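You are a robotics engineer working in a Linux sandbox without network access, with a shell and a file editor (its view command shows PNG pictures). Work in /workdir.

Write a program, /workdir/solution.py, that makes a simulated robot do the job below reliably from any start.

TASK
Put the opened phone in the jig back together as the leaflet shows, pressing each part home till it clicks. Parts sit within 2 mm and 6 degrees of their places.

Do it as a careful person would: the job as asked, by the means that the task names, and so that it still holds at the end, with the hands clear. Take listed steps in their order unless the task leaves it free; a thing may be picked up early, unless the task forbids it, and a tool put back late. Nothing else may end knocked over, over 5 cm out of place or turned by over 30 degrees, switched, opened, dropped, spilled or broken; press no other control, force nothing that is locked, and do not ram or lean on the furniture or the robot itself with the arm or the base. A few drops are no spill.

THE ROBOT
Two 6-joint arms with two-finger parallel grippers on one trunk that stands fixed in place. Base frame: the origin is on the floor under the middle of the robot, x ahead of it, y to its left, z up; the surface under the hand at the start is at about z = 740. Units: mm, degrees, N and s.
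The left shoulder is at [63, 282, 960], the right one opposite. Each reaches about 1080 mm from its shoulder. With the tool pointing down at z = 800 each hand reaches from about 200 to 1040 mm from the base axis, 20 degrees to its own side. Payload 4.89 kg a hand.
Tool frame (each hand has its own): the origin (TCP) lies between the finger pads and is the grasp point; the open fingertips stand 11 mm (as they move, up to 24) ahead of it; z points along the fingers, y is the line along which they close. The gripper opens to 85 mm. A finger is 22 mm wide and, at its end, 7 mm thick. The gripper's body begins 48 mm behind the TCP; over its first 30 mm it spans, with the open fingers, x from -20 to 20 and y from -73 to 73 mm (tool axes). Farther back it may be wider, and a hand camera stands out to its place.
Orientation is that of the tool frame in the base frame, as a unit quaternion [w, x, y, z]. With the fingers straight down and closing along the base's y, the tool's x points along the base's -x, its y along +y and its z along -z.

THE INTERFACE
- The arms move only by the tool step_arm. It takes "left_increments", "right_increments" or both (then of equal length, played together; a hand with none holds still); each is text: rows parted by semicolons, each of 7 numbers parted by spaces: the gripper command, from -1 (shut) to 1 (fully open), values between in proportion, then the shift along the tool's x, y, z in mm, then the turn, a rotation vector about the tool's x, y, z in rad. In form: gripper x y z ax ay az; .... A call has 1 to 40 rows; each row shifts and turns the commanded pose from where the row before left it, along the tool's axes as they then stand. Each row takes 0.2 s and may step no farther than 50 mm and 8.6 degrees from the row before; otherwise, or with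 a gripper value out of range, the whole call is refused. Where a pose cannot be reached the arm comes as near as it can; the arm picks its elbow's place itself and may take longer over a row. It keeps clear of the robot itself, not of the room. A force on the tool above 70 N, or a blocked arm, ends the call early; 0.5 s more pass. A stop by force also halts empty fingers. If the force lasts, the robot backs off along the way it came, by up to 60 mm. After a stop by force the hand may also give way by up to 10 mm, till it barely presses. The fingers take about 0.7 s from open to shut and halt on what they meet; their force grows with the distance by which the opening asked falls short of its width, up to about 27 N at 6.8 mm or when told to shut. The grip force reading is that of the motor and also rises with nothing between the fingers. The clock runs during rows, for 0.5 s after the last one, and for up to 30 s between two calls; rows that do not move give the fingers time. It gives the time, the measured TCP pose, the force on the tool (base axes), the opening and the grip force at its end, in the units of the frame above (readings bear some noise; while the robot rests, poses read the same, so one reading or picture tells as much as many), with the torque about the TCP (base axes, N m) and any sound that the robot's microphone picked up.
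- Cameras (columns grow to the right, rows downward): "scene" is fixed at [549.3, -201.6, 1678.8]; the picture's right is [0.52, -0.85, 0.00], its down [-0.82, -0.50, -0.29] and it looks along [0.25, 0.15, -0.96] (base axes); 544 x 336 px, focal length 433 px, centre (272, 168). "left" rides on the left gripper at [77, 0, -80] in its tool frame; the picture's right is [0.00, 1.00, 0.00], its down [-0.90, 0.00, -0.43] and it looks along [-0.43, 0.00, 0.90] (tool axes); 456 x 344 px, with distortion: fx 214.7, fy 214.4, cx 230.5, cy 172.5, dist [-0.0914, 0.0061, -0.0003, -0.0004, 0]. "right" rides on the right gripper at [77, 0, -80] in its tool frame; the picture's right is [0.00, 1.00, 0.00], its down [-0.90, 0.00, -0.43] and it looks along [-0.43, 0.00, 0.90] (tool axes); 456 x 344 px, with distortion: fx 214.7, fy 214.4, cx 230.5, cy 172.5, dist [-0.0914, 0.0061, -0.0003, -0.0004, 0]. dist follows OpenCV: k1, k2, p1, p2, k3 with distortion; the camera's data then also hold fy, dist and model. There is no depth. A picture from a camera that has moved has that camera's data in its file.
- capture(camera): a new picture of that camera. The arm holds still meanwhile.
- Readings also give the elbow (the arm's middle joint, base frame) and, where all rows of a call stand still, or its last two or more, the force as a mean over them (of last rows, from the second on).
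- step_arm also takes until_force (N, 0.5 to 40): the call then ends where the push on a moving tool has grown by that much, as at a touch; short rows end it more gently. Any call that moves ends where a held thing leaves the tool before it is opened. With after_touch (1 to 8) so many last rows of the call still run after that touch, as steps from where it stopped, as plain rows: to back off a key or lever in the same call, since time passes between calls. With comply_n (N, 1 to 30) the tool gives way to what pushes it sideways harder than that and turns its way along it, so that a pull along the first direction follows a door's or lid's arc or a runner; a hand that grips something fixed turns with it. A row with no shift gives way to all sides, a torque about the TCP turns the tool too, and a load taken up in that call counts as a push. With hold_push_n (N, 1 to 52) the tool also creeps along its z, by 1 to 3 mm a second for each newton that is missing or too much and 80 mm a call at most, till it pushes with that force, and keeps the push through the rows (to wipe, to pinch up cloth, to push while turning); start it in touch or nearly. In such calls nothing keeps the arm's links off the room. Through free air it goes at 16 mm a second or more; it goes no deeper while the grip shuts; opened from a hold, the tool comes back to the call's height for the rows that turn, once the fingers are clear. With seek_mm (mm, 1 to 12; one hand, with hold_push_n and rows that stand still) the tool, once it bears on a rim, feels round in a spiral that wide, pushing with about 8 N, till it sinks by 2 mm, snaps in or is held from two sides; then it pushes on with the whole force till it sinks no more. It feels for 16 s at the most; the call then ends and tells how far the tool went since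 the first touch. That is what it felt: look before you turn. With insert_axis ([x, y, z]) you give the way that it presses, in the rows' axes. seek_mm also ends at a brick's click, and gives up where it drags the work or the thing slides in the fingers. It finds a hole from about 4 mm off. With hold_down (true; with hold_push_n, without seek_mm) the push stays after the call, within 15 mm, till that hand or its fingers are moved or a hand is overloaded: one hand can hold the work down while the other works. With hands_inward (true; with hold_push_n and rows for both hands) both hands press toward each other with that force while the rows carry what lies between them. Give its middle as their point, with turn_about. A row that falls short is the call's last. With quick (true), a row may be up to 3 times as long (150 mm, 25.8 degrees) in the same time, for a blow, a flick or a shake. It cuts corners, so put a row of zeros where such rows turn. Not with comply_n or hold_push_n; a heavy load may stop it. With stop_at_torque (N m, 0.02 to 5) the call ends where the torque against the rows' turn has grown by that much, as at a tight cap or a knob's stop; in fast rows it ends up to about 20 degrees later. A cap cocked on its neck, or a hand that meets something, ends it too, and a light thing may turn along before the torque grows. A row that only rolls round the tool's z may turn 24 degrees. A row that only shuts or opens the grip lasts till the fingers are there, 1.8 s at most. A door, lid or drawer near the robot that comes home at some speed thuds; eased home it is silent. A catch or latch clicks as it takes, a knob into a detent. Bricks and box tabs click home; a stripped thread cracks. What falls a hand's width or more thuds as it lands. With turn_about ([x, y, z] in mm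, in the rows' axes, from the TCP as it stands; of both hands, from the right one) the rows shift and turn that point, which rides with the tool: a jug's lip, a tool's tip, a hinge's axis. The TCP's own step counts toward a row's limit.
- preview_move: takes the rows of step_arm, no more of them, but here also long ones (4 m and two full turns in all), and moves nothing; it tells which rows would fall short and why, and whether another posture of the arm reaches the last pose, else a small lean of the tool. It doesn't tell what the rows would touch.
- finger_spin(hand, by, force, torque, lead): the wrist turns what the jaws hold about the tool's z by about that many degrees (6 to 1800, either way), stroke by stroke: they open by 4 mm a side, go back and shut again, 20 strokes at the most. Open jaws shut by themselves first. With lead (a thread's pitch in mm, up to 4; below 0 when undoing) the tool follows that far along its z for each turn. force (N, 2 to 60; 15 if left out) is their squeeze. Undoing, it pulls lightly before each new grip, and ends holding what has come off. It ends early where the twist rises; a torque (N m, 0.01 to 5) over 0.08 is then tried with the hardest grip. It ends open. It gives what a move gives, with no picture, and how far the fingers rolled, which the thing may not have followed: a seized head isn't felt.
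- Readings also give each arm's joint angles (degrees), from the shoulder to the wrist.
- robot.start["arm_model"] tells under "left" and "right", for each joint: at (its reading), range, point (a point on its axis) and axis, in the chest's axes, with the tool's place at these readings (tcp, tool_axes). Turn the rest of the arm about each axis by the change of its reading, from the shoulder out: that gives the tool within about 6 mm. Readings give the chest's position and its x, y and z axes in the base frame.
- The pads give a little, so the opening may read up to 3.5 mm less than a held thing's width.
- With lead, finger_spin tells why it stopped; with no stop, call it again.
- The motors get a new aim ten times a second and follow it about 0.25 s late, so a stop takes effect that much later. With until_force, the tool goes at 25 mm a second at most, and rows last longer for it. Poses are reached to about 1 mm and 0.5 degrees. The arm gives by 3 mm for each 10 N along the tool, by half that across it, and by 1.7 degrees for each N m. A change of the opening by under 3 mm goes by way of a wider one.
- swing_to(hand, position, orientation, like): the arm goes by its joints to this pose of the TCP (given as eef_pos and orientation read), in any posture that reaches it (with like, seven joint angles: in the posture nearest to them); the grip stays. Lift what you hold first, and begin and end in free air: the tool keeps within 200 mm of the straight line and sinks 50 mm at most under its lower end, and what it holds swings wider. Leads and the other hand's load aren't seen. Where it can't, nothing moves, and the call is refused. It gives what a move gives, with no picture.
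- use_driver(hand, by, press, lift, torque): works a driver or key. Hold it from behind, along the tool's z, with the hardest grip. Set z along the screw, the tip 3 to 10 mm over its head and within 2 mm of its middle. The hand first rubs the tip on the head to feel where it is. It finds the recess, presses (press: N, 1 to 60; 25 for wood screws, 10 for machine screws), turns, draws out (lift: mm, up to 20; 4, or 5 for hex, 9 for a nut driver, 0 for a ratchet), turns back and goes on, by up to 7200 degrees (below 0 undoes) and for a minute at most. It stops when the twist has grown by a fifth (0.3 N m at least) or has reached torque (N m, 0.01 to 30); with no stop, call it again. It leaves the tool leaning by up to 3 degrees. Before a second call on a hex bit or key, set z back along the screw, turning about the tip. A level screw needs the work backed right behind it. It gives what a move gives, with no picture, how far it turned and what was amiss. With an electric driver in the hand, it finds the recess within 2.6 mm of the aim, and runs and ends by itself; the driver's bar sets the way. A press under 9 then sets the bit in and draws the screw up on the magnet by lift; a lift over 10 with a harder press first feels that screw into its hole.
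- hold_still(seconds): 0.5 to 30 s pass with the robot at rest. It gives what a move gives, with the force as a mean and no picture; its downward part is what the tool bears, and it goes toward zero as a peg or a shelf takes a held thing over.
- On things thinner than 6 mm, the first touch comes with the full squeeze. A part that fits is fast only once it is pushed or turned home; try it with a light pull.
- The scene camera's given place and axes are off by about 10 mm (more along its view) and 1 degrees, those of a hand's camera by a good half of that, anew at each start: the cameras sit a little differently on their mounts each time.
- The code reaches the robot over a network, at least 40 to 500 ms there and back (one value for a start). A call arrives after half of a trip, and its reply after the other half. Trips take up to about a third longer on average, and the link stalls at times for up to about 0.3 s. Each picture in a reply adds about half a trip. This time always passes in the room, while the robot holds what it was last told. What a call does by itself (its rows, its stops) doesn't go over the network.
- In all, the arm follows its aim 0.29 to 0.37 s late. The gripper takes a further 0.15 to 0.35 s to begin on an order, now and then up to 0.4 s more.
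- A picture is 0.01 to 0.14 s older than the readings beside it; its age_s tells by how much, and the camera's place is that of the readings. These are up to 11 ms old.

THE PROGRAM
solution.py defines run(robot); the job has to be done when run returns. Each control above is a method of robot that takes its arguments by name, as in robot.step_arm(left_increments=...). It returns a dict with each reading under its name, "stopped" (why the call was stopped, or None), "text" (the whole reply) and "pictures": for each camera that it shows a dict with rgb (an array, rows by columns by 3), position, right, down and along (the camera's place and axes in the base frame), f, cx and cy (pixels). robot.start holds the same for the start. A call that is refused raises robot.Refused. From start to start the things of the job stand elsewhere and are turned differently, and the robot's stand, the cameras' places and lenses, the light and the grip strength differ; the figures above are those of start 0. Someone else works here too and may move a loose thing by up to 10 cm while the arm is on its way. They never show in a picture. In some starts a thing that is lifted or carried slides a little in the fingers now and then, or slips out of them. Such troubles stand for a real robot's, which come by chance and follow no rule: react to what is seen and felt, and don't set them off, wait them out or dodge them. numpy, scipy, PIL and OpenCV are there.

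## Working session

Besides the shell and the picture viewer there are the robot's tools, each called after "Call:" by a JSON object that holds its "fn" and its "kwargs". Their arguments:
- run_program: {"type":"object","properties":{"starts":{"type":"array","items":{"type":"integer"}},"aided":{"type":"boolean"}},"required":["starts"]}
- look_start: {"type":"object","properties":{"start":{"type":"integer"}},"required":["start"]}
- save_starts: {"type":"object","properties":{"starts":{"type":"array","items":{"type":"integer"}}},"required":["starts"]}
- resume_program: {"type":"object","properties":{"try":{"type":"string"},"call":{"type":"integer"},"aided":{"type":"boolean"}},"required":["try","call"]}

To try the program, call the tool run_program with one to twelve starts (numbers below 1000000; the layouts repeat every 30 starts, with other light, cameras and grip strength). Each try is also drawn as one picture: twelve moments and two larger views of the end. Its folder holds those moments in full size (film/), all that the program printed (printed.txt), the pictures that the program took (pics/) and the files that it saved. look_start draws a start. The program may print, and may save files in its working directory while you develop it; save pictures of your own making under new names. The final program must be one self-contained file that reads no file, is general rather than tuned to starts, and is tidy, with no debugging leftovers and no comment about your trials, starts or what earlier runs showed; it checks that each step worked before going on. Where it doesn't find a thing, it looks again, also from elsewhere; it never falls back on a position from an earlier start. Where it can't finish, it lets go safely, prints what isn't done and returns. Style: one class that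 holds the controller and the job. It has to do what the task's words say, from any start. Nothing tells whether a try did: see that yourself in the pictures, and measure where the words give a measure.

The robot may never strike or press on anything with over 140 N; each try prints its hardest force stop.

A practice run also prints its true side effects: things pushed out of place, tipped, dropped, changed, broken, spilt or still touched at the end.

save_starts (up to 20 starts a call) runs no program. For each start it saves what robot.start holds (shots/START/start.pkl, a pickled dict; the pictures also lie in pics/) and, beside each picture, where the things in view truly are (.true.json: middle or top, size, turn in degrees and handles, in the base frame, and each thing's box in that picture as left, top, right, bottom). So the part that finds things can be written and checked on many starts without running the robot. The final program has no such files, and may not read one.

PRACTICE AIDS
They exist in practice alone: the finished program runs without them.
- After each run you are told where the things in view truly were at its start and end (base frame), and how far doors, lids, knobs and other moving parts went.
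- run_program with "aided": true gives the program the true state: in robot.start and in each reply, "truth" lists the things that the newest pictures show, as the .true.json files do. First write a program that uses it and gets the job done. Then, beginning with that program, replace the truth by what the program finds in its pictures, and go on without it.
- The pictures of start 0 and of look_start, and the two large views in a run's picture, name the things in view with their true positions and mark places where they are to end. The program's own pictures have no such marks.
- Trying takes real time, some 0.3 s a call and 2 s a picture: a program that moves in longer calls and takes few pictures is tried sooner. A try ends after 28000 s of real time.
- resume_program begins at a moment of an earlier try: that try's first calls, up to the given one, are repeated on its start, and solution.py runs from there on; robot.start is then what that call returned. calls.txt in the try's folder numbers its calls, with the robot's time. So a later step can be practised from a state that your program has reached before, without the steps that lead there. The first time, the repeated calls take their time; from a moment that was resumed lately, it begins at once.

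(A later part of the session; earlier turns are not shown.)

```bash
cd /workdir && cat src/c_vis.py
```

```text
# ---------------------------------------------------------------- measuring in pictures

OPPONENTS = np.float32([[0.58, 0.58, 0.58], [1.4, 0, -1.4], [0.8, -1.6, 0.8]])
TILTS = [at(yaw=way) @ at(lean=angle) @ at(yaw=-way)
         for angle, count in ((0, 1), (13, 6), (26, 12), (40, 12))
         for way in range(0, 360, 360 // count)]


def replace(record, **fields):
    return Record(**{**vars(record), **fields})


def log_colour(rgb):
    return np.log(np.asarray(rgb, np.float32) + 12)


def fingertip(opening):
    """How far the fingertips stand beyond the TCP."""
    return np.sqrt(57.15 ** 2 - (opening / 2 - 5.5) ** 2) - 32.9


def project(view, points):
    q = carry(inv(view.camera), points)
    fx, fy, cx, cy, k1, k2, p1, p2 = view.lens
    x, y = np.moveaxis(q[..., :2] / np.maximum(q[..., 2:], 1), -1, 0)
    r = x * x + y * y
    radial = 1 + k1 * r + k2 * r * r
    return np.stack([cx + fx * (x * radial + 2 * p1 * x * y + p2 * (r + 2 * x * x)),
                     cy + fy * (y * radial + 2 * p2 * x * y + p1 * (r + 2 * y * y))], -1)


def in_sight(view, points, margin=1.0):
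    """Which points lie in the picture and are not hidden by the hand's own fingers."""
    u, v = np.moveaxis(project(view, points), -1, 0)
    eye = carry(inv(view.hand), view.camera[:3, 3])
    ray = carry(inv(view.hand), points) - eye
    to_tips = (-fingertip(view.opening) - margin - eye[2]) / np.minimum(ray[..., 2], -1)
    to_far_side = (11 + margin - eye[0]) / np.maximum(ray[..., 0], 1)
    last = eye + np.minimum(np.minimum(to_tips, to_far_side), 1)[..., None] * ray
    hidden = (last[..., 0] > -11 - margin) & (abs(last[..., 1]) > view.opening / 2 - margin)
    height, width = view.image.shape[:2]
    return (u > 3) & (u < width - 4) & (v > 3) & (v < height - 45) & ~hidden


def sample(view, points):
    pixels = project(view, points).astype(np.float32)
    return cv2.remap(view.image, pixels[..., 0], pixels[..., 1], cv2.INTER_CUBIC,
                     borderMode=cv2.BORDER_REPLICATE)


def edges_of(drawing, ground):
    """Points along a drawing's edges, with their normals, walls and contrasts (0 if unknown)."""
    outlines = [patch[0].astype(np.float32) for patch in drawing]
    ground = ground or (np.nan,) * 3
    colours = [log_colour(patch[2] or ground) for patch in drawing] + [log_colour(ground)]

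    def patch_at(point):
        for index in reversed(range(len(outlines))):
            if cv2.pointPolygonTest(outlines[index], tuple(map(float, point)), False) > 0:
                return index
        return -1

    rows = []
    for index, (outline, height, _, wall) in enumerate(drawing):
        for a, b in zip(outline, np.roll(outline, -1, 0)) if wall is not None else ():
            length = norm(b - a)
            along = (b - a) / length
            normal = np.array([along[1], -along[0]])
            count = int(np.clip(length - 1, 1, 24))
            for offset in (np.arange(count) - (count - 1) / 2) * (length - 1) / count:
                point = (a + b) / 2 + offset * along
                outside = patch_at(point + 0.2 * normal)
                contrast = colours[index] - colours[outside]
                if patch_at(point - 0.2 * normal) == index > outside and not norm(contrast) < 0.15:
                    rows.append([*point, height, *normal, 0, *contrast, wall,
                                 min(1, length / count), index])
    rows = np.nan_to_num(rows)
    return Record(points=rows[:, :3], normals=rows[:, 3:6], contrast=rows[:, 6:9],
                  wall=rows[:, 9], weight=rows[:, 10], patch=rows[:, 11])


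def trace(view, edges, pose, reach):
    """Seeks each edge point along its normal: the offsets, and how they vary with the pose."""
    ray = carry(inv(pose), view.camera[:3, 3]) - edges.points
    slant = (ray * edges.normals).sum(1) / ray[:, 2]
    grain = np.maximum(norm(ray, axis=1) / 130, 1)
    steps = np.outer(grain, np.arange(-reach - 0.3, reach + 0.31, 0.1))
    across = edges.points[:, None] + steps[..., None] * edges.normals[:, None]
    along = np.cross(edges.normals, (0, 0, 1))[:, None]
    profile = sum(sample(view, carry(pose, across + side * along)) for side in (-0.3, 0, 0.3)) / 3
    profile = profile / (profile.mean(1, keepdims=True) + 12)
    slope = -gaussian_filter1d(profile, 2.5, axis=1, order=1, mode="nearest")[:, 3:-3]
    seen, wanted = slope @ OPPONENTS.T, edges.contrast @ OPPONENTS.T
    likeness = (((seen * wanted[:, None]).sum(-1) + 1e-9)
                / (norm(seen, axis=2) * norm(wanted, axis=1)[:, None] + 1e-9))
    slope = norm(slope, axis=2) * np.clip(2 * likeness, 0, 1)
    peak, each = slope.argmax(1), np.arange(len(slope))
    inner = np.clip(peak, 1, slope.shape[1] - 2)
    a, b, c = (slope[each, inner + i] for i in (-1, 0, 1))
    offset = steps[each, inner + 3] + 0.05 * grain * (a - c) / np.minimum(a + c - 2 * b, -1e-9)
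    usable = in_sight(view, carry(pose, edges.points)) & (slant * edges.wall < 0.3)
    found = usable & (peak == inner) & (b > 0.004 + 0.012 * norm(edges.contrast, axis=1))
    pull = edges.normals - np.outer(slant, (0, 0, 1))
    return Record(offset=offset / grain, usable=usable, found=found, weight=edges.weight,
                  rates=np.c_[pull, np.cross(edges.points, pull)] / grain[:, None])


def fit(views, edges, guess, slack, reaches=(2, 1.3, 0.8, 0.8)):
    """Moves a drawing onto the edges in the views. Slack tells how far off the guess may be.

    Returns the pose and the share of the edges in sight that agree with it.
    """
    stiffness = 1 / np.r_[slack[:3], np.radians(slack[3:])] ** 2
    pose = guess
    for reach in reaches:
        traces = [trace(view, edges, pose, reach) for view in views]
        offset, usable, found, rates, weight = (
            np.concatenate([getattr(one, key) for one in traces])
            for key in ("offset", "usable", "found", "rates", "weight"))
        step, drift = np.zeros(6), difference(guess, pose)
        for scale in np.geomspace(reach, 0.25, 8):
            trust = found * weight / (1 + ((offset - rates @ step) / scale) ** 2) / 0.4 ** 2
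            step = np.linalg.solve(rates.T @ (rates * trust[:, None]) + np.diag(stiffness),
                                   rates.T @ (offset * trust) - stiffness * drift)
        pose = pose @ nudge(step)
    agree = found & (abs(offset - rates @ step) < 0.45)
    return pose, weight[agree].sum() / max(weight[usable].sum(), 0.2 * weight.sum() / len(views))


def radius_of(drawing):
    return max(norm(patch[0], axis=1).max() for patch in drawing)


def slopes(rgb, softness):
    """Smoothed gradients of brightness and hue, in x and in y."""
    image = cv2.GaussianBlur(log_colour(np.maximum(rgb, 0)) @ OPPONENTS.T, (0, 0), softness)
    both = [cv2.Sobel(image, cv2.CV_32F, i, 1 - i, scale=1 / 8) for i in (1, 0)]
    return np.dstack(both).transpose(2, 0, 1).copy()


def render(drawing, ground, yaw, pixel):
    """The drawing from above, with its origin in the middle pixel."""
    fine = 5
    outlines = [patch[0] @ at(yaw=yaw)[:2, :2].T / pixel for patch in drawing]
    half = np.ceil(abs(np.vstack(outlines)).max(0) + 3).astype(int)
    image = np.full((*(fine * (2 * half[::-1] + 1)), 3), ground, np.uint8)
    for outline, patch in zip(outlines, drawing):
        corners = np.round(((outline + half) * fine + fine // 2) * 16).astype(np.int32)
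        cv2.fillPoly(image, [corners], patch[2] or ground, shift=4)
    return cv2.resize(image, tuple(map(int, 2 * half + 1)), interpolation=cv2.INTER_AREA)


def match(view, drawing, ground, centre, span, yaws, count=1):
    """The best places for a drawing in the plane of the pose centre: a list of (score, pose)."""
    radius = radius_of(drawing)
    grain = norm(view.camera[:3, 3] - centre[:3, 3]) / view.lens[0]
    pixel = np.clip(radius / 20, grain, 2 * grain)
    steps = np.arange(-(span + radius) // pixel - 8, (span + radius) // pixel + 9) * pixel
    grid = carry(centre, np.stack([*np.meshgrid(steps, steps), np.zeros((len(steps),) * 2)], -1))
    seen = in_sight(view, grid, 4)
    if seen.sum() < 200:
        return []
    left, top, width, height = cv2.boundingRect(seen.astype(np.uint8))
    window = np.s_[top:top + height, left:left + width]
    grid, seen = grid[window], seen[window]
    found = slopes(sample(view, grid), 0.8)
    found *= seen / (norm(found, axis=0) + 0.06)
    shape = [next_fast_len(int(side + radius / pixel + 6), True) for side in seen.shape]
    found = rfft2(found, shape)
    scores, best_yaw = np.full(seen.shape, -1.0), np.zeros(seen.shape)
    for yaw in yaws:
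        wanted = slopes(render(drawing, ground, yaw, pixel), 0.8)
        size = norm(wanted, axis=0)
        wanted = rfft2(wanted / (size + 0.15), shape)
        score = np.roll(irfft2((found * wanted.conj()).sum(0), shape),
                        np.array(size.shape) // 2, (0, 1))[:height, :width]
        score /= (size / (size + 0.15)).sum()
        best_yaw[score > scores] = yaw
        scores = np.maximum(scores, score)
    scores[norm(grid - centre[:3, 3], axis=-1) > span] = -1
    hits = []
    for _ in range(count):
        spot = np.unravel_index(scores.argmax(), scores.shape)
        hits.append((scores[spot], at(*grid[spot], yaw_of(centre) + best_yaw[spot])))
        scores[norm(grid - grid[spot], axis=-1) < radius] = -1
    return hits


def best(hits):
    return max(hits, key=lambda hit: hit[0])


def level_grid(reach_x, reach_y, pixel):
    steps = [np.arange(-(reach // pixel), reach // pixel + 1) * pixel for reach in (reach_x, reach_y)]
    return np.stack(np.meshgrid(*steps, [0]), -1)[:, :, 0]


def ridges(rgb, floor):
    """Edges whatever their sign: complex numbers, turned twice as far as the edge."""
    x, y = np.split(slopes(rgb, 0.8), 2)
    doubled = ((x + 1j * y) ** 2).sum(0)
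    return (doubled / (np.sqrt(abs(doubled)) + floor) ** 2).astype(np.complex64)


def sweep(views, drawing, centre):
    """For each tilt, the best pose of a drawing near a place, on any ground: (score, pose)."""
    radius = radius_of(drawing)
    pixel, span, yaws = max(0.65, radius / 20), 10 + 0.4 * radius, range(0, 360, 8)
    flat = level_grid(*[span + radius + 3 * pixel] * 2, pixel)
    inside, shape = np.nonzero(norm(flat, axis=-1) < span), [next_fast_len(len(flat))] * 2
    wanted = []
    for yaw in yaws:
        image = ridges(render(drawing, (255, 0, 255), yaw, pixel), 0.05)
        padded = np.pad(image / abs(image).sum(), [(0, shape[0] - n) for n in image.shape])
        wanted.append(fft2(np.roll(padded, -(np.array(image.shape) // 2), (0, 1))).conj())
    softness = 0.45 * pixel * views[0].lens[0] / norm((views[0].camera - centre)[:3, 3]) - 0.4
    views = [replace(view, image=cv2.GaussianBlur(view.image, (0, 0), max(softness, 0.01)))
             for view in views]
    hits = []
    for tilt in (tilt for tilt in TILTS if radius * slope_of(tilt) < 36):
        layers = []
        for z in np.arange(-13, 13, 2.5 * pixel):
            plane = centre @ tilt @ at(z=z)
            grid = carry(plane, flat)
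            seen = [in_sight(view, grid, 3) for view in views]
            found = sum(ridges(sample(view, grid), 0.02) * mask for view, mask in zip(views, seen))
            found /= np.maximum(sum(seen), 2)
            scores = ifft2(fft2(found, shape) * wanted).real[:, inside[0], inside[1]]
            turn, spot = np.unravel_index(scores.argmax(), scores.shape)
            layers.append((scores.max(), plane @ at(*flat[inside][spot], yaws[turn])))
        hits.append(best(layers))
    return hits


def locate(views, drawing, centre):
    """The pose of a drawing that lies near a place in any way: (merit, pose)."""
    hits = sorted(sweep(views, drawing, centre), key=lambda hit: 0.15 * slope_of(hit[1]) - hit[0])
    edges, fits = edges_of(drawing, None), []
    reaches = (*np.geomspace(1.5 + radius_of(drawing) / 9, 1.3, 4), 0.8, 0.8)
    for score, guess in hits[:10]:
        pose, share = fit(views, edges, guess, (3, 3, 4, 8, 8, 6), reaches)
        fits.append((score + share - 0.3 * slope_of(pose), pose))
    return best(fits)


def likeness(views, drawing, pose):
    """How well the views show the marks within a drawing's outline; faint ones count less."""
    pixel = max(0.4, radius_of(drawing) / 40)
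    wanted = render(drawing, drawing[0][2], 0, pixel)
    body = render([(*patch[:2], patch[2] and (255,) * 3) for patch in drawing], (0,) * 3, 0, pixel)
    grid = carry(pose, level_grid(*(np.array(wanted.shape[1::-1]) / 2 * pixel), pixel))
    inner = cv2.erode(body[..., 0], None, iterations=3) > 250
    marks = []
    for image, mask in [(wanted, inner)] + [
            (sample(view, grid).clip(0), inner & in_sight(view, grid, 3)) for view in views]:
        image = log_colour(image) * mask[..., None]
        near, far = (cv2.GaussianBlur(image, (0, 0), softness) / (
            cv2.GaussianBlur(mask * 1.0, (0, 0), softness)[..., None] + 1e-6) for softness in (1, 5))
        marks.append((near - far) * mask[..., None])
    wanted, seen = marks[0], np.mean(marks[1:], 0)
    return (wanted * seen).sum() / (norm(wanted) * max(norm(seen), 0.27 * norm(wanted)))


def changes(before, after, stale, grid):
    """How much two views from one place differ at a grid's points, outside a stale outline."""
    mask = np.zeros(before.image.shape[:2], np.float32)
    cv2.fillPoly(mask, [project(before, stale).astype(np.int32)], 1)
    mask = sample(replace(before, image=cv2.dilate(mask, None, iterations=5)), grid)
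    valid = in_sight(before, grid, 6) & (mask < 0.5)
    old, new = (cv2.GaussianBlur(log_colour(sample(view, grid).clip(0)) @ OPPONENTS.T, (0, 0), 0.7)
                for view in (before, after))
    new -= np.median((new - old)[valid], 0)
    beyond = np.maximum(new - cv2.dilate(old, None), cv2.erode(old, None) - new).max(-1)
    return np.clip(beyond / 0.1 - 0.4, 0, 1) * valid


def clutter(views, grid):
    """How rich in edges the views are round each point of a grid."""
    seen = [in_sight(view, grid, 6) for view in views]
    edges = sum(abs(ridges(sample(view, grid), 0.02)) * mask for view, mask in zip(views, seen))
    return cv2.GaussianBlur((edges + 0.01) / (sum(seen) + 0.05), (0, 0), 2)
```

```bash
cd /workdir && sed -n 1,420p src/d_job.py
```

```text
# ---------------------------------------------------------------- how each part is handled

def describe(name, seat, rest, period, grips, presses, clear, depth=4.0, ground=BLACK, base=None,
             ends=()):
    """seat: its top face when home, in the frame of the handset or of its base part.
    rest: the height of that face over the handset's floor while it waits on its rest.
    period: the turn after which it looks the same; 0 if it is round.
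    grips: (turn of the hand, width, x, y). presses: (turn of the hand, x, y, height).
    clear: how high the fingertips stay as they open, to spare the parts beside the seat.
    depth: how far the fingertips reach below its top face.
    ground: the colour around its seat.
    ends: where else a long part can be pinched when its middle lies hemmed in.
    """
    drawing = DRAWINGS[name]
    length, width = np.ptp(drawing[0][0], axis=0)
    pinches = [(0, width, 0, 0), (90, length, 0, 0)]
    if length > OPEN:
        pinches = grips + [(0, width, x, 0) for x in ends]
    back = [(outline[::-1] * (1, -1), height, colour, wall)
            for outline, height, colour, wall in drawing[:1] + [p for p in drawing if not p[2]]]
    return Record(name=name, seat=at(*seat), rest=rest, period=period, grips=grips,
                  pinches=pinches, presses=presses, clear=clear, depth=depth, ground=ground,
                  base=base, drawing=drawing, back=back, radius=radius_of(drawing),
                  rim=rim_of(drawing[0][0]), thickness=drawing[0][3])


OPEN = 85
PARTS = [
    describe("small camera", (-60.9, 17.6, 3.5), 3.5, 90, [(0, 8, 5, 0)], [(0, 6, 0, 0)],
             2.8, depth=3.5),
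    describe("earpiece", (-61.1, 0, 3), 3, 180, [(0, 14, 5.5, 0)], [(0, 6, -1, 0)],
             4, depth=3.6),
    describe("port board", (57.5, -7.8, 1.1), 1.1, 360, [(0, 38, -3, 0), (90, 14, 0, -7)],
             [(90, -1, 0, 2.2), (90, -1, -8, 0)], 4),
    describe("coin motor", (56.9, 21.3, 3), 2.8, 0, [(0, 10, -3, 0)], [(90, 0, -3, 0)],
             4, depth=3.6),
    describe("main board", (-5.55, 0, 1.1), 1.1, 360, [(0, 56, -24, 0), (90, 44.2, -25.4, 0)],
             [(90, -24, 0, 1.4), (0, -20, 12, 1.4)], 4),
    describe("small can", (-39.5, -18.2, 2.4), 0.8, 180, [(90, 13, 0, 0)], [(90, 0, 1, 0)],
             3.3, ground=BOARD, base="main board"),
    describe("large can", (-17.3, 15.9, 2.4), 0.8, 180, [(90, 22, 0, 2)], [(0, 0, 0, 0)],
             3.3, ground=BOARD, base="main board"),
    describe("large camera", (-39.4, 0, 4), 3.8, 90, [(0, 11, 0, 0)], [(0, 0, 0, 0)],
             4.2, ground=BOARD, base="main board"),
    describe("sim card", (-16.9, -15.4, 1.4), 1, 360, [(0, 15, 0, 0), (90, 22, 0, 0)],
             [(0, 0, 0, 0)], 4.2, ground=(92, 94, 94), base="main board"),
    describe("camera cover", (-51.9, -0.1, 5.3), 1, 360, [(90, 30, 0, 0)],
             [(0, 0, 0, 0), (0, 0, 16, 0), (0, 0, -16, 0)], 4.3),
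    describe("loudspeaker", (57.6, 0.3, 5.4), 1.7, 360, [(90, 18, 0, 0)],
             [(90, 0, 0, 0), (90, 0, 15, 0), (90, 0, -15, 0)], 4.2, ground=DARK),
    describe("battery", (20, -7.65, 5), 5.2, 360, [(0, 44, 0, 0), (90, 52, 0, 0)],
             [(90, 0, 0, 0), (90, -14, 0, 0), (90, 14, 0, 0)], 3.6, depth=4.5),
    describe("back cover", (0, 0.2, 7), 6.9, 360, [(0, 68, 0, 0), (0, 68, 25, 0), (0, 68, -25, 0)],
             [(90, 0, 0, 0), (90, -40, 0, 0), (90, 40, 0, 0)], 0, depth=4.2, ground=JIG,
             ends=(54, -54)),
]

FLOOR_GUESS = 753           # the handset's floor, a little over the bench
BENCH = -13                 # height of the bench over that floor
TRAVEL = 38                 # height of the TCP over that floor between places
FREE = (10, -135)           # the free bench before the jig
LEAFLET = 200               # about this far behind the handset stands the leaflet
ATTEMPTS = 30               # tries to get a part into its seat
SQUEEZE = 4                 # by how much the opening asked falls short of a part's width
NIP = 3                     # the same for a thin edge, over which the fingertips would ride
STROKE = 4.6                # a smaller change of the opening would go by way of a wider one
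EASING = ((1.3, 1.5, 3.5), (2, 1.6, 4.2), (3.5, 1.8, 4.8), (5, 1.9, 5.5))
GROUNDS = (TRAY, MAT, JIG, PLATE, BOARD, BLACK, DARK)
STATIONS = ((0, -24, 0), (-90, -24, 0), (-90, 24, 0), (0, 24, 0), (90, 24, 0), (90, -24, 0),
            (0, -8, 70), (0, -8, -70))
AROUND = ((-200, -80), (-200, 90), (0, 90), (200, 90), (200, -50))
FARTHER = ((0, -90), (-200, -220), (0, -220), (200, -200))
BENCH_GRID = level_grid(360, 240, 1.5) + (0, LEAFLET - 250, 0)
HAND = [(x, side * y, z) for side in (-1, 1) for x, y, z in (
    (-11, 50, -13), (11, 50, -13), (-20, 73, 48), (20, 73, 48), (-95, 25, 65), (-60, 60, 200))]
TOOL, FLIP = np.diag([-1.0, 1, -1, 1]), np.diag([1.0, -1, -1, 1])
CAMERA = frame((-77, 0, 80), Rotation.from_matrix(
    np.transpose([(0, 1, 0), (0.9023, 0, 0.4311), (0.4311, 0, -0.9023)])).as_matrix())
SIDE = {"left": 1, "right": -1}


class PhoneAssembly:
    """Drives the arms, looks through the hand cameras and does the job."""

    def __init__(self, robot):
        self.robot = robot
        self.reply = robot.start
        self.hand = "right"
        self.asked = {hand: OPEN for hand in SIDE}
        self.sounds = []
        self.mounts = {}
        self.handset = at(z=FLOOR_GUESS)
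        self.sightings = {}
        self.before = None
        self.tried = []
        self.seated = {}
        self.held = None

    # ------------------------------------------------------------ the arms

    def reading(self, name):
        return self.reply[f"{self.hand}_{name}"]

    def pose(self):
        w, x, y, z = self.reading("orientation")
        return frame(self.reading("eef_pos"), Rotation.from_quat((x, y, z, w)).as_matrix()) @ TOOL

    def arm_for(self, hand, pose):
        """The azimuth of the arm's plane and the shoulder-to-wrist distance for a hand pose."""
        shoulder = np.add(self.reply["chest position"], (60, 420 * SIDE[hand], 0))
        wrist = carry(pose, (0, 0, 242)) - shoulder
        azimuth = np.arctan2(wrist[1], wrist[0]) + SIDE[hand] * np.arcsin(133 / norm(wrist[:2]))
        ahead = np.array([np.cos(azimuth), np.sin(azimuth), 0])
        link = np.cross(np.cross((0, 0, 1), ahead), pose[:3, 2])
        joint = wrist - 100 * link / norm(link)
        return np.degrees(azimuth), np.hypot(joint @ ahead, joint[2])

    def reaches(self, hand, pose):
        azimuth, stretch = self.arm_for(hand, pose)
        return stretch < 808 and abs(wrap(yaw_of(pose) - azimuth)) < 165

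    def spares(self, pose):
        """Whether a hand keeps off the leaflet, which leans back and leaves room round a rest."""
        rest = (inv(self.handset) @ self.before.rest)[1, 3] if self.before else 0
        _, y, z = carry(inv(self.handset) @ pose, HAND).T
        return (y - (z - BENCH) / 2).max() < max(LEAFLET - 8, rest + 48)

    def bearing(self, hand, pose):
        """The direction from a shoulder to a place."""
        return np.degrees(np.arctan2(pose[1, 3] - 420 * SIDE[hand], pose[0, 3] - 60))

    def listen(self, reply):
        for line in reply["text"].splitlines():
            if line.startswith("heard:"):
                self.sounds += [word.strip() for word in line[6:].split(",")]
        return reply

    def send(self, steps, openings=None, **options):
        """Plays steps in the hand's axes; tells whether something stopped them."""
        openings = [self.asked[self.hand]] * len(steps) if openings is None else openings
        rows = [" ".join(f"{value:.5f}" for value in
                         (np.clip(opening / 42.5 - 1, -1, 1), *step * np.tile((-1, 1, -1), 2)))
                for step, opening in zip(steps, openings)]
        self.asked[self.hand] = openings[-1]
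        for first in range(0, len(rows), 40):
            increments = {f"{self.hand}_increments": "; ".join(rows[first:first + 40])}
            self.reply = self.listen(self.robot.step_arm(**increments, **options))
            if self.reply["stopped"]:
                return True
        return False

    def move(self, target, stride=40, pause=0, sweep=7.8, **options):
        """Goes straight to a pose, turning the way that the wrist's range allows."""
        start = self.pose()
        middle = self.arm_for(self.hand, target)[0]
        yaws = [middle + wrap(yaw_of(pose) - middle) for pose in (start, target)]
        leans = [(at(yaw=-yaw) @ pose)[:3, :3] for yaw, pose in zip(yaws, (start, target))]
        swing = Rotation.from_matrix(leans[0].T @ leans[1]).as_rotvec()
        shift = target[:3, 3] - start[:3, 3]
        angle = np.hypot(yaws[1] - yaws[0], np.degrees(norm(swing)))
        count = int(max(norm(shift) / stride, angle / sweep)) + 1
        path = [at(*(start[:3, 3] + s * shift), (1 - s) * yaws[0] + s * yaws[1])
                @ frame(axes=leans[0] @ Rotation.from_rotvec(s * swing).as_matrix())
                for s in np.linspace(0, 1, count + 1)]
        steps = [difference(a, b) for a, b in zip(path, path[1:])]
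        return self.send(steps + [np.zeros(6)] * pause, **options)

    def rise(self, height, stride=40, **options):
        return self.move(at(z=height) @ self.pose(), stride, **options)

    def travel(self, target, pause=0):
        """Goes to a pose by way of a height that clears the bench; tells whether it got there."""
        level = self.handset[2, 3] + TRAVEL
        if self.pose()[2, 3] < level - 3 and self.rise(level - self.pose()[2, 3], 10):
            return False
        low = target[2, 3] < level - 1
        if self.move(at(z=low * (level - target[2, 3])) @ target, pause=pause * (not low)):
            return False
        return not (low and self.move(target, 5, pause, until_force=4))

    def settle(self, target, tolerance=0.45):
        """Corrects the pose until the fingertips stand right; tells whether a touch stopped it."""
        tips = (0, 0, -fingertip(self.reading("opening")))
        for attempt in range(14):
            error = carry(target, tips) - carry(self.pose(), tips)
            error_here = error @ at(yaw=yaw_of(target))[:3, :3]
            step = difference(self.pose(), target)
            askew = np.degrees(norm(step[3:])) > 0.6
            if abs(error_here).max() < tolerance + 0.02 * attempt and not askew:
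                break
            step = step if askew else np.r_[error @ self.pose()[:3, :3], 0, 0, 0]
            count = int(max(norm(step[:3]) / 10, norm(step[3:]) / 0.1)) + 1
            if self.send([step / count] * count + [np.zeros(6)], until_force=4):
                return True
        return False

    def fingers(self, opening, **options):
        self.send([np.zeros(6)] * 5, [opening] * 5, **options)

    def park(self):
        """Lifts the hand and draws it back to its own side."""
        self.rise(max(0, self.handset[2, 3] + 120 - self.pose()[2, 3]))
        self.move(at(400, 500 * SIDE[self.hand], 1030))

    def change_to(self, hand):
        if hand != self.hand:
            self.park()
            self.hand = hand
        if hand not in self.mounts:
            self.calibrate()

    # ------------------------------------------------------------ the cameras

    def picture(self):
        data = self.listen(self.robot.capture(camera=self.hand))["pictures"][self.hand]
        axes = Rotation.from_matrix(np.c_[data["right"], data["down"], data["along"]])
        offset, mount, correction = self.mounts.get(self.hand, (np.zeros(3), CAMERA, np.eye(4)))
        given = frame(data["position"] + offset, axes.as_matrix())
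        return Record(image=data["rgb"].astype(np.float32), camera=given @ correction,
                      hand=given @ inv(mount), opening=self.reading("opening"),
                      lens=(data["f"], data["fy"], data["cx"], data["cy"], *data["dist"][:4]))

    def look(self, place, yaw, distance, angle, lean=0):
        """Takes a picture that shows a place at an angle from the fingers' direction."""
        for lean in range(lean, 41, 4):
            hand = at(*place[:3, 3], yaw, lean) @ at(lean=angle) @ at(z=distance)
            hand = hand @ at(lean=-angle) @ at(*-CAMERA[:3, 3])
            hand[2, 3] = max(hand[2, 3], self.handset[2, 3] + TRAVEL)
            if self.reaches(self.hand, hand) and (not self.mounts or self.spares(hand)):
                self.travel(hand, pause=2)
                return self.picture()
        return None

    def find_handset(self):
        """Looks over the bench from high up until the handset in its jig shows."""
        for yaw, x, y in product((0, 60), (640, 420), (0, -250, 250)):
            place = at(x, y, FLOOR_GUESS)
            view = self.look(place, yaw, 330, 10)
            hits = view and match(view, HANDSET, JIG, place, 330, range(-180, 180, 5))
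            if hits and hits[0][0] > 0.4:
                self.handset = hits[0][1]
                return
        raise RuntimeError("the handset was not found")

    def handset_drawing(self):
        """The handset with its seated parts; their own edges are left out."""
        return HANDSET + [(carry(self.seated[part.name], part.rim)[:, :2], 0,
                           part.drawing[0][2], None) for part in PARTS if part.name in self.seated]

    def calibrate(self):
        """Finds how the hand's camera sits, and the handset's pose, from views all round it."""
        drawing = self.handset_drawing()
        edges = edges_of(drawing, JIG)
        marks = np.array([(x, y, 0) for x in (-60, 0, 60) for y in (-35, 0, 35)])
        facing = yaw_of(self.handset) + 90 * round(
            (self.bearing(self.hand, self.handset) - yaw_of(self.handset)) / 90)
        views, pixels, offsets = [], [], []
        self.asked[self.hand] = OPEN
        for distance, (turn, lean, aside) in product((165, 190), STATIONS):
            if distance > 165 and len(views) >= 6:
                break
            place = at(*self.handset[:3, 3], facing + turn) @ at(y=aside)
            view = self.look(place, facing + turn, distance, 12, lean)
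            if view is None:
                continue
            hits = [hit for z in range(-24, 25, 6) for hit in
                    match(view, drawing, JIG, at(z=z) @ self.handset, 40, range(-6, 7, 2))]
            pose, share = fit([view], edges, best(hits)[1], (5, 5, 10, 2, 2, 3),
                              (3, 2, 2, 1.3, 0.8, 0.8))
            if share > 0.6:
                views.append(view)
                pixels.append(project(view, carry(pose, marks)))
                offsets.append((self.pose() @ CAMERA - view.camera)[:3, 3])
        if len(views) < 6:
            raise RuntimeError(f"the {self.hand} camera did not show the handset well")

        # The camera's given place differs from the hand's readings by a shift that is fixed in
        # the room and by one along its view.
        rates = np.vstack([np.c_[np.eye(3), -view.camera[:3, 2]] for view in views])
        *offset, ahead = np.linalg.lstsq(rates, np.ravel(offsets), rcond=None)[0]

        def errors(x):
            corners = carry(self.handset @ at(*x[6:]), marks)
            return np.ravel([project(Record(camera=at(*offset) @ view.camera @ nudge(x),
                                            lens=view.lens), corners) - seen
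                             for view, seen in zip(views, pixels)])

        x = least_squares(errors, np.zeros(10), loss="soft_l1", f_scale=0.3, x_scale="jac").x
        sd = errors(x).std()
        self.mounts[self.hand] = offset, CAMERA @ at(z=ahead), nudge(x)
        self.handset = self.handset @ at(*x[6:])
        self.note("calibrated", x, sd, len(views), np.r_[offset, ahead])

    def note(self, *things):
        pass

    def survey(self, parts, places, grounds=(TRAY,)):
        """Looks down on places and notes where the parts may lie, the likeliest first."""
        self.asked[self.hand] = OPEN
        hits = {part.name: [] for part in parts}
        for place in (self.handset @ at(*place) for place in places):
            view = self.look(place, yaw_of(self.handset) + 90, 215, 12)
            for part in parts if view else ():
                yaws = range(0, part.period or 1, int(np.clip(150 / part.radius, 5, 15)))
                level = at(*place[:2, 3], self.handset[2, 3] + part.rest, yaw_of(self.handset))
                for ground in grounds:
                    hits[part.name] += match(view, part.drawing, ground, level, 150, yaws, 3)
        for part in sorted(parts, key=lambda part: -part.radius):
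            ranked = sorted(hits[part.name],
                            key=lambda hit: 0.2 * self.covered(part, hit[1]) - hit[0])
            self.sightings[part.name] = []
            for score, pose in ranked:
                if (score > 0.33 and (inv(self.handset) @ pose)[1, 3] < LEAFLET and all(
                        norm((pose - other)[:2, 3]) > 8 for other in self.sightings[part.name])):
                    self.sightings[part.name].append(pose)

    def covered(self, part, pose, depth=np.inf):
        """Whether a place lies on a larger waiting part, whose marks may look like this one."""
        for other in self.waiting():
            if other.radius > part.radius and self.sightings.get(other.name):
                x, y, z = carry(inv(self.sightings[other.name][0]), pose[:3, 3])
                outline = other.drawing[0][0].astype(np.float32)
                if abs(z) < depth and cv2.pointPolygonTest(outline, (x, y), True) > -2:
                    return True
        return False

    def waiting(self):
        return [part for part in PARTS if part.name not in self.seated]

    def way_round(self, part, start):
        """A place to pass with a part, so that it is not carried over those that still wait."""
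        others = [(self.sightings[other.name][0][:2, 3], other.radius + part.radius + 5)
                  for other in self.waiting()
                  if self.sightings.get(other.name) and other is not part]
        ends = start[:2, 3], self.seat(part)[:2, 3]

        def cost(point):
            path = np.vstack([np.linspace(end, point[:2], 30) for end in ends])
            legs = [norm(point[:2] - end) for end in ends]
            return sum(legs) + 0.02 * max(legs) + 8 * sum(
                max(0, room - norm(path - place, axis=1).min()) for place, room in others)

        points = carry(self.handset @ at(y=-50), level_grid(220, 170, 15)).reshape(-1, 3)
        return at(*min(points, key=cost))

    def remember(self, part):
        """Pictures the bench along a part's way, so that it can be found should it fall."""
        self.change_to("right")
        self.asked[self.hand] = OPEN
        rest = (self.sightings[part.name] or [self.handset @ at(*FREE)])[0]
        places = (self.handset @ at(*FREE), self.handset, self.way_round(part, rest), rest)
        views = list(filter(None, (self.look(place, yaw_of(self.handset) + 90, 215, 20)
                                   for place in places)))
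        self.before = Record(views=views, rest=rest,
                             clutter=clutter(views, carry(self.handset @ at(z=-5), BENCH_GRID)))

    def changed_places(self, part, last):
        """Where the bench has changed most since a part lay on its rest; near its last place first."""
        self.asked[self.hand] = OPEN
        stale = carry(self.before.rest, part.rim)
        grids = np.array([carry(self.handset @ at(z=z), BENCH_GRID) for z in (-10, -3, 4)])
        scores = np.zeros(grids.shape[:3])
        for view in self.before.views:
            self.travel(view.hand, pause=2)
            now = self.picture()
            scores += [cv2.GaussianBlur(changes(view, now, stale, grid), (0, 0), part.radius / 3)
                       for grid in grids]
        scores *= (scores > 0.8) * (1 + np.exp(-(norm(grids - last[:3, 3], axis=-1) / 35) ** 2))
        places = []
        while len(places) < 3 and scores.max() > 0:
            spot = np.unravel_index(scores.argmax(), scores.shape)
            places.append(at(*grids[spot]))
            self.note("changed", part.name, scores[spot], places[-1])
            scores[norm(grids - grids[spot], axis=-1) < 1.5 * part.radius + 8] = 0
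        return places

    def crowding(self, points):
        """How near each of some points lies to an edge that the bench had before the part fell."""
        x, y, _ = np.moveaxis((carry(inv(self.handset), points) - BENCH_GRID[0, 0]) / 1.5, -1, 0)
        return map_coordinates(self.before.clutter, (y, x), order=1, cval=1)

    def free_ways(self, part, pose):
        """Frames under a part whose x points to where the bench is plain, the plainest first."""
        rim, free, ways = carry(pose, part.rim), (self.handset @ at(*FREE) - pose)[:3, 3], []
        for yaw in range(0, 360, 30):
            way = at(*pose[:2, 3], self.handset[2, 3] + BENCH, yaw)
            leading = rim[carry(inv(way), rim)[:, 0] > 0]
            swept = self.crowding([leading + step * way[:3, 0] for step in range(6, 37, 3)])
            ways.append((swept[:5].max(0).mean() + swept.max(0).mean()
                         - 0.1 * way[:3, 0] @ free / (norm(free) + 30), way))
        return [way for _, way in sorted(ways, key=lambda entry: entry[0])]

    def view_of(self, part, pose, turn):
        self.asked[self.hand] = OPEN
        return self.look(pose, self.bearing(self.hand, pose) + turn,
                         max(135, 2.4 * part.radius), 24)

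    def rests(self, part, pose):
        """Whether a part lies face up, level and as high as on its rest."""
        return (abs(self.handset[2, 3] + part.rest - pose[2, 3]) < 2
                and part.radius * slope_of(pose) < 2.5 and pose[2, 2] > 0)

    def measure(self, part, guess):
        """Measures a part on its rest, from two sides; None if it does not lie so."""
        views, spots = [], []
        for turn in (30, -30):
            view = self.view_of(part, guess, turn)
            yaws = range(-12, 13, 3) if part.period else [0]
            hits = [(*hit, ground) for ground in GROUNDS if view
                    for hit in match(view, part.drawing, ground, guess, 14, yaws)]
            if not hits:
                return None
            score, guess, ground = best(hits)
            views.append(view)
            spots.append(guess[:3, 3])
        guess = at(*crossing([view.camera[:3, 3] for view in views], spots), yaw_of(guess))
        edges, spin = edges_of(part.drawing, ground), 6 if part.period else 0.01
        pose, share = fit(views, edges, guess, (3, 3, 4, 12, 12, spin), (3, 2, 1.3, 0.8, 0.8))
        self.note("measured", part.name, score, share, pose, 0, GROUNDS.index(ground))
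        if score + share < 1.22 or not self.rests(part, pose):
```

```bash
cd /workdir && sed -n 421,830p src/d_job.py
```

```text
            return None
        guess = at(*pose[:2, 3], self.handset[2, 3] + part.rest, yaw_of(pose))
        return fit(views, edges, guess, (3, 3, 0.1, 0.01, 0.01, spin))[0]

    def examine(self, part, guess, either_face=False):
        """Measures a part that may lie in any way, from four sides; None if it is not there."""
        views = list(filter(None, (self.view_of(part, guess, turn) for turn in (80, 30, -30, -80))))
        others = [self.sightings[other.name][0] for other in PARTS if other is not part
                  and self.sightings.get(other.name) and 0.5 < other.radius / part.radius < 2]
        for drawing in (part.drawing, part.back)[:(1 + either_face) * (len(views) > 1)]:
            merit, pose = locate(views, drawing, at(*guess[:2, 3], self.handset[2, 3]))
            alike = likeness(views, part.drawing, pose)
            self.note("examined", part.name, merit, alike if drawing is part.drawing else -1, pose)
            if (any(norm((pose - other)[:3, 3]) < 5 for other in others)
                    or self.covered(part, pose, 0.6 * part.thickness)):
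                continue
            lowest = self.handset[2, 3] + BENCH + part.thickness
            if pose[2, 3] < lowest + 1 or part.radius * slope_of(pose) < 1.1:
                pose = at(*pose[:2, 3], max(pose[2, 3], lowest), yaw_of(pose))
            if drawing is part.back and merit > 1.05:
                return pose @ FLIP
            if alike > 0.3 and merit + 0.6 * alike > 1.45:
                return pose
        return None

    def seat(self, part):
        return self.handset @ self.seated.get(part.base, np.eye(4)) @ part.seat

    def inspect(self, part):
        """Looks straight down on a part's seat; gives the part's pose there, or None."""
        seat = self.seat(part)
        self.asked[self.hand] = 0
        view = self.look(seat, yaw_of(self.handset) + 90, 128 + 0.3 * part.radius, 4, -4)
        hits = view and match(view, part.drawing, part.ground, seat, 5,
                              range(-15, 16, 3) if part.period else [0])
        if not hits:
            return None
        pose, share = fit([view], edges_of(part.drawing, part.ground), hits[0][1],
                          (2, 2, 0.01, 0.01, 0.01, 8 if part.period else 0.01))
        self.note("inspected", part.name, hits[0][0], share, pose)
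        if hits[0][0] + share < 1:
            pose = self.examine(part, seat)
        return None if pose is None else at(*pose[:2, 3], seat[2, 3], yaw_of(pose))

    def near(self, part, pose, distance, angle):
        """Whether a part lies within a distance and an angle of its seat."""
        offset = inv(self.seat(part)) @ pose
        return (norm(offset[:2, 3]) < distance and offset[2, 2] > 0
                and abs(wrap(yaw_of(offset), part.period or 1)) < angle)

    def recognise(self, part):
        """Measures a part at the places noted for it; None if it is at none of them."""
        for guess in self.sightings[part.name][:3]:
            pose = None if self.tried else self.measure(part, guess)
            pose = self.examine(part, guess, guess[2, 2] < 0) if pose is None else pose
            if pose is not None:
                return pose
        return None

    def find(self, part, widely):
        """Seeks a part where last seen, where the bench has changed, then farther and farther.

        Notes the place where it most likely lies, and gives its pose if it was made out.
        """
        self.change_to("right")
        places, pose = self.sightings[part.name][:1] or [self.before.rest], self.recognise(part)
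        if pose is None:
            places = self.changed_places(part, places[0]) + places
            for place in places:
                pose = self.examine(part, place, place is places[0]) if pose is None else pose
        for search in ((self.waiting(), AROUND), ([part], AROUND + FARTHER, GROUNDS)):
            if pose is None and widely:
                self.survey(*search)
                pose = self.recognise(part)
        self.sightings[part.name] = [places[0] if pose is None else pose]
        return pose

    # ------------------------------------------------------------ handling a part

    def grip_of(self, part, turn, width, x, y, lean, pinch):
        """The hand in a part's frame. A pinch takes it with the leant fingertips' low corners."""
        if pinch:
            corner = max(1, part.thickness / 3.5 / np.tan(np.radians(max(lean, 20))))
            return (at(x, y, -part.depth, turn) @ at(-corner, lean=lean)
                    @ at(11, 0, fingertip(width)))
        return at(x, y, 0, turn, lean) @ at(min(lean / 4, 5), 0, fingertip(width) - part.depth)

    def awkwardness(self, target, spot, width, pinch):
        """The cost of a grip for being askew, like one tried before, or among other things."""
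        away = abs(wrap(yaw_of(target) - yaw_of(self.handset) - 90))
        repeats = sum((abs(target[:3, 1] @ old[:3, 1]) > 0.9)
                      + 0.5 * (target[:3, 0] @ old[:3, 0] > 0.9)
                      for old, old_spot in self.tried[1:] if norm(spot - old_spot) < 27)
        tips = carry(target, [[(x, side * (width / 2 + gap), -fingertip(width))
                               for side in (-1, 1) for gap in (2, 6, 10)]
                              for x in (10, 3, -4, -11)])
        return (away / 40 + 40 * (away > 125) + 80 * abs(target[2, 1]) + 15 * repeats
                + 40 * pinch * self.crowding(tips).max(1).mean())

    def plan(self, part, pose, pinch):
        """The best way to grip or to pinch a part; None if there is none."""
        hands, usual, seat, ways = SIDE, 20 * pinch, self.seat(part), []
        if pose[2, 2] < 0:
            hands, usual, pose = ["right"], 32, pose @ FLIP
        grips, spins = part.pinches if pinch else part.grips, range(0, 360, part.period or 30)
        for hand, rank, spin, flip in product(hands, range(len(grips)), spins, (0, 180)):
            turn, width, x, y = grips[rank]
            lies = pose @ at(yaw=spin)
            spot = carry(lies, (x, y, 0))
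            for lean in (*range(usual, 41, 2), *range(usual - 2, 3, -2)):
                grip = self.grip_of(part, turn + flip, width, x, y, lean, pinch)
                target = lies @ grip
                if (target[2, 0] > 0.26 * pinch - 0.01 and target[2, 2] > 0.72
                        and self.spares(target) and self.reaches(hand, target)
                        and self.reaches(hand, seat @ grip)):
                    cost = (abs(lean - usual) + 3 * rank + 4 * (hand != self.hand)
                            + abs(wrap(yaw_of(lies) - yaw_of(seat))) / 60
                            + self.awkwardness(target, spot, width, pinch))
                    ways.append(Record(cost=cost, hand=hand, width=width, grip=grip, lies=lies,
                                       spot=spot, pinch=pinch))
                    break
        return min(ways, key=lambda way: way.cost, default=None)

    def way_to_take(self, part, pose):
        """A part on its rest is gripped squarely; one that lies anywhere else is pinched."""
        return (not self.tried and self.rests(part, pose) and self.plan(part, pose, False)
                or self.plan(part, pose, True))

    def holding(self):
        return (-3.6 < self.reading("opening") - self.held.width < 2
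                and self.reading("grasp_force") > 1.2)

    def pick(self, part, way):
        """Takes a part and lifts it a little; tells whether it is in the fingers."""
        self.change_to(way.hand)
        target, pinch = way.lies @ way.grip, way.pinch
        self.asked[self.hand] = way.width + (6 if pinch else 7)
        self.tried.append((target, way.spot))
        touched = (not self.travel(way.lies @ at(z=9) @ way.grip)
                   or self.settle(way.lies @ at(z=7) @ way.grip, 0.6 if pinch else 1)
                   or self.move(target, 0.5 if pinch else 1.5, until_force=2.5)
                   or self.settle(target))
        if touched and (not pinch or difference(target, self.pose())[2] > part.depth + 1):
            self.note("blocked", part.name, difference(target, self.pose())[:3])
            self.rise(8, 4)
            return False
        if not pinch:
            self.centre(way.width)
            self.fingers(way.width + 6)
            self.settle(target, 0.6)
        push = {"hold_push_n": 3} if touched else {}
        for gap in (6, -NIP) if pinch and part.thickness < 2.5 else (1.3, -SQUEEZE):
            self.fingers(way.width + gap, **push)
        x, _, z = difference(target, self.pose())[:3]
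        self.held = Record(width=way.width, pose=inv(way.grip @ at(x, 0, z)))
        self.note("gripped", part.name, way, np.array([x, _, z]))
        return not self.rise(8, 3) and self.holding()

    def centre(self, width):
        """Closes the fingers lightly, which sets a part square and midway between them."""
        self.fingers(width - 1.7 + STROKE)
        self.fingers(width - 1.7)

    def put(self, part):
        """Lets the held part down into its seat; tells whether it got there."""
        target = self.seat(part) @ at(z=1.6) @ inv(self.held.pose)
        corners = carry(target, [(x, 0, -fingertip(self.held.width)) for x in (-11, 11)])
        target = at(z=max(0, self.handset[2, 3] + part.clear - corners[:, 2].min())) @ target
        passing = frame(self.way_round(part, self.pose())[:3, 3] + (0, 0, TRAVEL), self.pose()[:3, :3])
        if self.reaches(self.hand, passing) and not (self.travel(passing) and self.holding()):
            return False
        if not (self.travel(at(z=5) @ target, pause=1) and self.holding()):
            return False
        self.note("over", part.name)
        self.settle(at(z=4) @ target, 0.8)
        if self.move(target, 0.5, until_force=2):
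            target[2, 3] = self.pose()[2, 3] + 0.6
            self.note("touched", part.name)
        self.settle(target)
        self.note("releasing", part.name)
        self.release()
        return True

    def turn_over(self, part):
        """Stands the held part on the free bench, past upright, so that it falls face up."""
        free, height = self.handset @ at(*FREE, BENCH), 60 + 1.3 * part.radius
        above = at(*free[:2, 3], free[2, 3] + height, self.bearing(self.hand, free) - 110)
        if not (self.rise(above[2, 3] - self.pose()[2, 3], 10) or self.move(above)
                or self.move(above @ at(lean=-72))):
            self.rise(22 - height, 1, until_force=2)
            self.note("turned", part.name)
            self.fingers(self.held.width + 12)
            self.held = None
            self.move(self.pose() @ at(z=part.radius), 5)
            self.rise(60, 10)
        self.move(above)

    def feel(self, ways, least):
        """Lowers the shut fingertips on a part; gives the first of some ways that they can go."""
        self.asked[self.hand] = 0
        for way, flip, lean in product(ways, (0, 180), range(least, 41, 4)):
            hand = way @ at(z=42, yaw=flip, lean=lean) @ at(min(lean / 2, 11), 0, fingertip(0))
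            stroke = [at(*step * way[:3, 0] - (0, 0, 30)) @ hand for step in (-15, 20)]
            if abs(wrap(yaw_of(hand) - yaw_of(self.handset) - 90)) < 125 and all(
                    self.spares(pose) and self.reaches(self.hand, pose) for pose in stroke):
                if self.travel(hand) and not self.settle(hand, 0.8):
                    self.rise(-42, 0.6, until_force=1.5)
                    self.note("stirring", least)
                    return way[:3, :3]
                break
        return None

    def drag(self, ways, lean, *legs):
        """Draws a part along under the fingertips."""
        axes = self.feel(ways, lean)
        if axes is not None:
            self.send([np.zeros(6)] * 6, hold_push_n=3)
            for leg in legs:
                self.move(at(*axes[:, :2] @ leg) @ self.pose(), 1, hold_push_n=3)
            self.note("stirred", "drag")

    def shove(self, ways, room, depth):
        """Feels for the top of a part and pushes it from behind; one on edge topples."""
        axes = self.feel(ways, 0)
        if axes is not None:
            self.rise(5)
            self.move(at(*-(13 + room) * axes[:, 0]) @ self.pose(), 5, until_force=3)
            self.rise(-5 - depth, 0.5, until_force=1.5)
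            self.move(at(*(16 + room) * axes[:, 0]) @ self.pose(), 1.5, until_force=4)
            self.note("stirred", "shove")

    def stir(self, part, made_out, count):
        """Shifts a part that cannot be taken as it lies, or that was not made out.

        The widest part fills the room beside the jig: it is drawn up onto what it leans on, or
        pushed along until its end stands out.
        """
        pose = self.sightings[part.name][0]
        ways = self.free_ways(part, pose @ at(*part.pinches[0][2:]) if part.radius > 50 else pose)
        downhill = sorted(ways, key=lambda way: -way[:3, 0] @ pose[:3, 2] * pose[2, 2])
        x, y, _ = carry(inv(downhill[-1]) @ pose, part.rim).T
        high_edge, phase = x[abs(y) < 6].max(), count % 3
        if part.radius > 60 and slope_of(pose) > 0.15 and phase != 1:
            self.drag([downhill[-1] @ at(high_edge - 6)], 20, (30, 0))
        elif part.radius > 60:
            inward = pose[:3, 0] @ (self.handset - pose)[:3, 3] > 0
            outward = at(*ways[0][:3, 3], yaw_of(pose) + 180 * inward)
            self.shove([outward @ at(24 - part.rim[:, 0].max())], 24, 3)
        elif slope_of(pose) > 0.35 and phase < 2:
            self.shove(downhill[phase:], high_edge, 2.5 - phase)
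        elif made_out or phase == 1:
            self.drag(ways[phase:], 20, (22, 0))
        elif phase == 0:
            self.drag(ways, 0, (9, 9), (9, -9))
        else:
            self.shove(ways[phase:], 8, 2.5)
        self.rise(8, 4)

    def release(self):
        self.fingers(self.reading("opening") + STROKE)
        self.held = None
        self.rise(8, 4)

    def let_go(self):
        """Sets down, right below the hand, whatever is still between the fingers."""
        if self.held and self.holding():
            self.rise(-45, 0.8, until_force=2)
            self.release()
        self.held = None

    def touch(self, place, spot, height, stride, force):
        """Brings the shut fingertips down on a spot of a part, until they bear on it."""
        turn, x, y, z = spot
        target = place @ at(x, y, z + fingertip(0) + height, turn)
        self.asked[self.hand] = 0
        if self.travel(target) and not self.settle(target, 0.8):
            self.rise(-height - 2, stride, until_force=force)

    def slide(self, part, pose, push):
        """Draws a part that lies a little off toward its seat, under a light fingertip."""
        seat = self.seat(part)
        yaw = wrap(yaw_of(pose) - yaw_of(seat), part.period or 1e-6)
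        lies = at(*pose[:2, 3], seat[2, 3], yaw_of(seat) + yaw)
        self.touch(lies, part.presses[0], 6, 0.25, 1.2)
        self.note("sliding", part.name)
        self.move(seat @ inv(lies) @ self.pose(), 0.4, pause=2, sweep=1.5, hold_push_n=push)
        self.note("slid", part.name)
        self.rise(6, 6)

    def press(self, part):
        """Presses a part with the shut fingertips; tells whether it clicked."""
        clicks = self.clicks()
        for spot in part.presses:
            self.touch(self.seat(part), spot, 4.5, 0.5, 3)
            if self.clicks() == clicks:
                self.send([np.zeros(6)] * 4, hold_push_n=8)
            self.note("pressed", part.name)
            self.rise(6, 6)
            if self.clicks() > clicks:
                return True
        return False

    def slidable(self, part, pose):
        """Whether a part can be slid into its seat. Those on the main board would click askew."""
        return pose is not None and self.near(part, pose, 7, 5.6 if part.base else 25)

    def ease_home(self, part, clicks, steps):
        """Checks how a part lies in its seat, sets it right and presses it until it clicks."""
        for push, distance, angle in EASING[:steps]:
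            pose = self.inspect(part) if self.clicks() == clicks else None
            if not self.slidable(part, pose):
                return
            if not (self.near(part, pose, distance, angle) and self.press(part)):
                self.slide(part, pose, push)

    def clicks(self):
        return self.sounds.count("snap")

    def fast(self):
        """How many parts were heard to click home and not to come loose again."""
        return self.clicks() - self.sounds.count("pop")

    def mend(self):
        """Presses the seated parts again, the last first, while one was heard to come loose."""
        suspects = [part for part in PARTS if part.name in self.seated]
        while self.fast() < len(self.seated):
            if not suspects:
                raise RuntimeError("a part came loose and did not click home again")
            self.press(suspects.pop())

    def confirm(self, part):
        """Looks at a part after a click; tells whether that click was its own."""
        pose = self.inspect(part)
        if self.fast() <= len(self.seated) and (pose is None or not self.near(part, pose, 3, 8)):
            return False
        pose = self.seat(part) if pose is None else pose
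        if not self.near(part, pose, 2, 6):
            print(f"The {part.name} has clicked, but looks off its place.")
        self.note("done", part.name, self.near(part, pose, 2, 6))
        self.sightings[part.name] = [pose]
        self.seated[part.name] = inv(self.handset) @ pose
        return True

    def deliver(self, part, pose, steps):
        """Takes the held part to its seat and notes where it has gone.

        It goes to the free bench instead if it is face down, or if another part has come loose.
        """
        clicks, free = self.clicks(), self.handset @ at(*FREE)
        self.sightings[part.name] = [free]
        if pose[2, 2] < 0:
            self.turn_over(part)
        elif self.fast() < len(self.seated):
            self.travel(at(z=20) @ free @ inv(self.held.pose))
            self.let_go()
            self.mend()
        elif self.put(part):
            self.sightings[part.name] = [self.seat(part)]
            self.ease_home(part, clicks, steps)
        else:
            place = self.pose() @ self.held.pose
            self.sightings[part.name] = [at(*place[:2, 3], self.handset[2, 3])]
            self.note("lost", part.name)

    def assemble(self, part):
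        """Lays a part in its seat, as often as that takes, and presses it home."""
        self.tried, misses, stirs = [], 0, 0
        self.remember(part)
        for attempt in range(ATTEMPTS):
            clicks, steps = self.clicks(), 2 + attempt // 4
            pose = self.find(part, stirs % 3 == 0)
            way = None if pose is None else self.way_to_take(part, pose)
            if attempt % 2 and misses < 2 and self.slidable(part, pose):
                self.ease_home(part, clicks, steps)
            elif way is None or misses == 2:
                self.stir(part, pose is not None, stirs)
                misses, stirs = 0, stirs + 1
            elif self.pick(part, way):
                clicks, misses = self.clicks(), 0
                self.deliver(part, pose, steps)
            else:
                self.note("missed", part.name)
                misses += 1
            self.let_go()
            if self.clicks() > clicks and self.confirm(part):
                self.mend()
                return
        raise RuntimeError(f"the {part.name} did not click home")

    def run(self):
        try:
            self.hand = "left"
            self.park()
            self.hand = "right"
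            self.find_handset()
            self.calibrate()
            self.survey(PARTS, AROUND)
            for part in PARTS:
                self.assemble(part)
        except (RuntimeError, self.robot.Refused) as trouble:
            left = ", ".join(part.name for part in self.waiting())
            print(f"Not done: {trouble}. Still to be fitted: {left or 'nothing'}.")
            self.let_go()
        self.park()


def run(robot):
    PhoneAssembly(robot).run()
```

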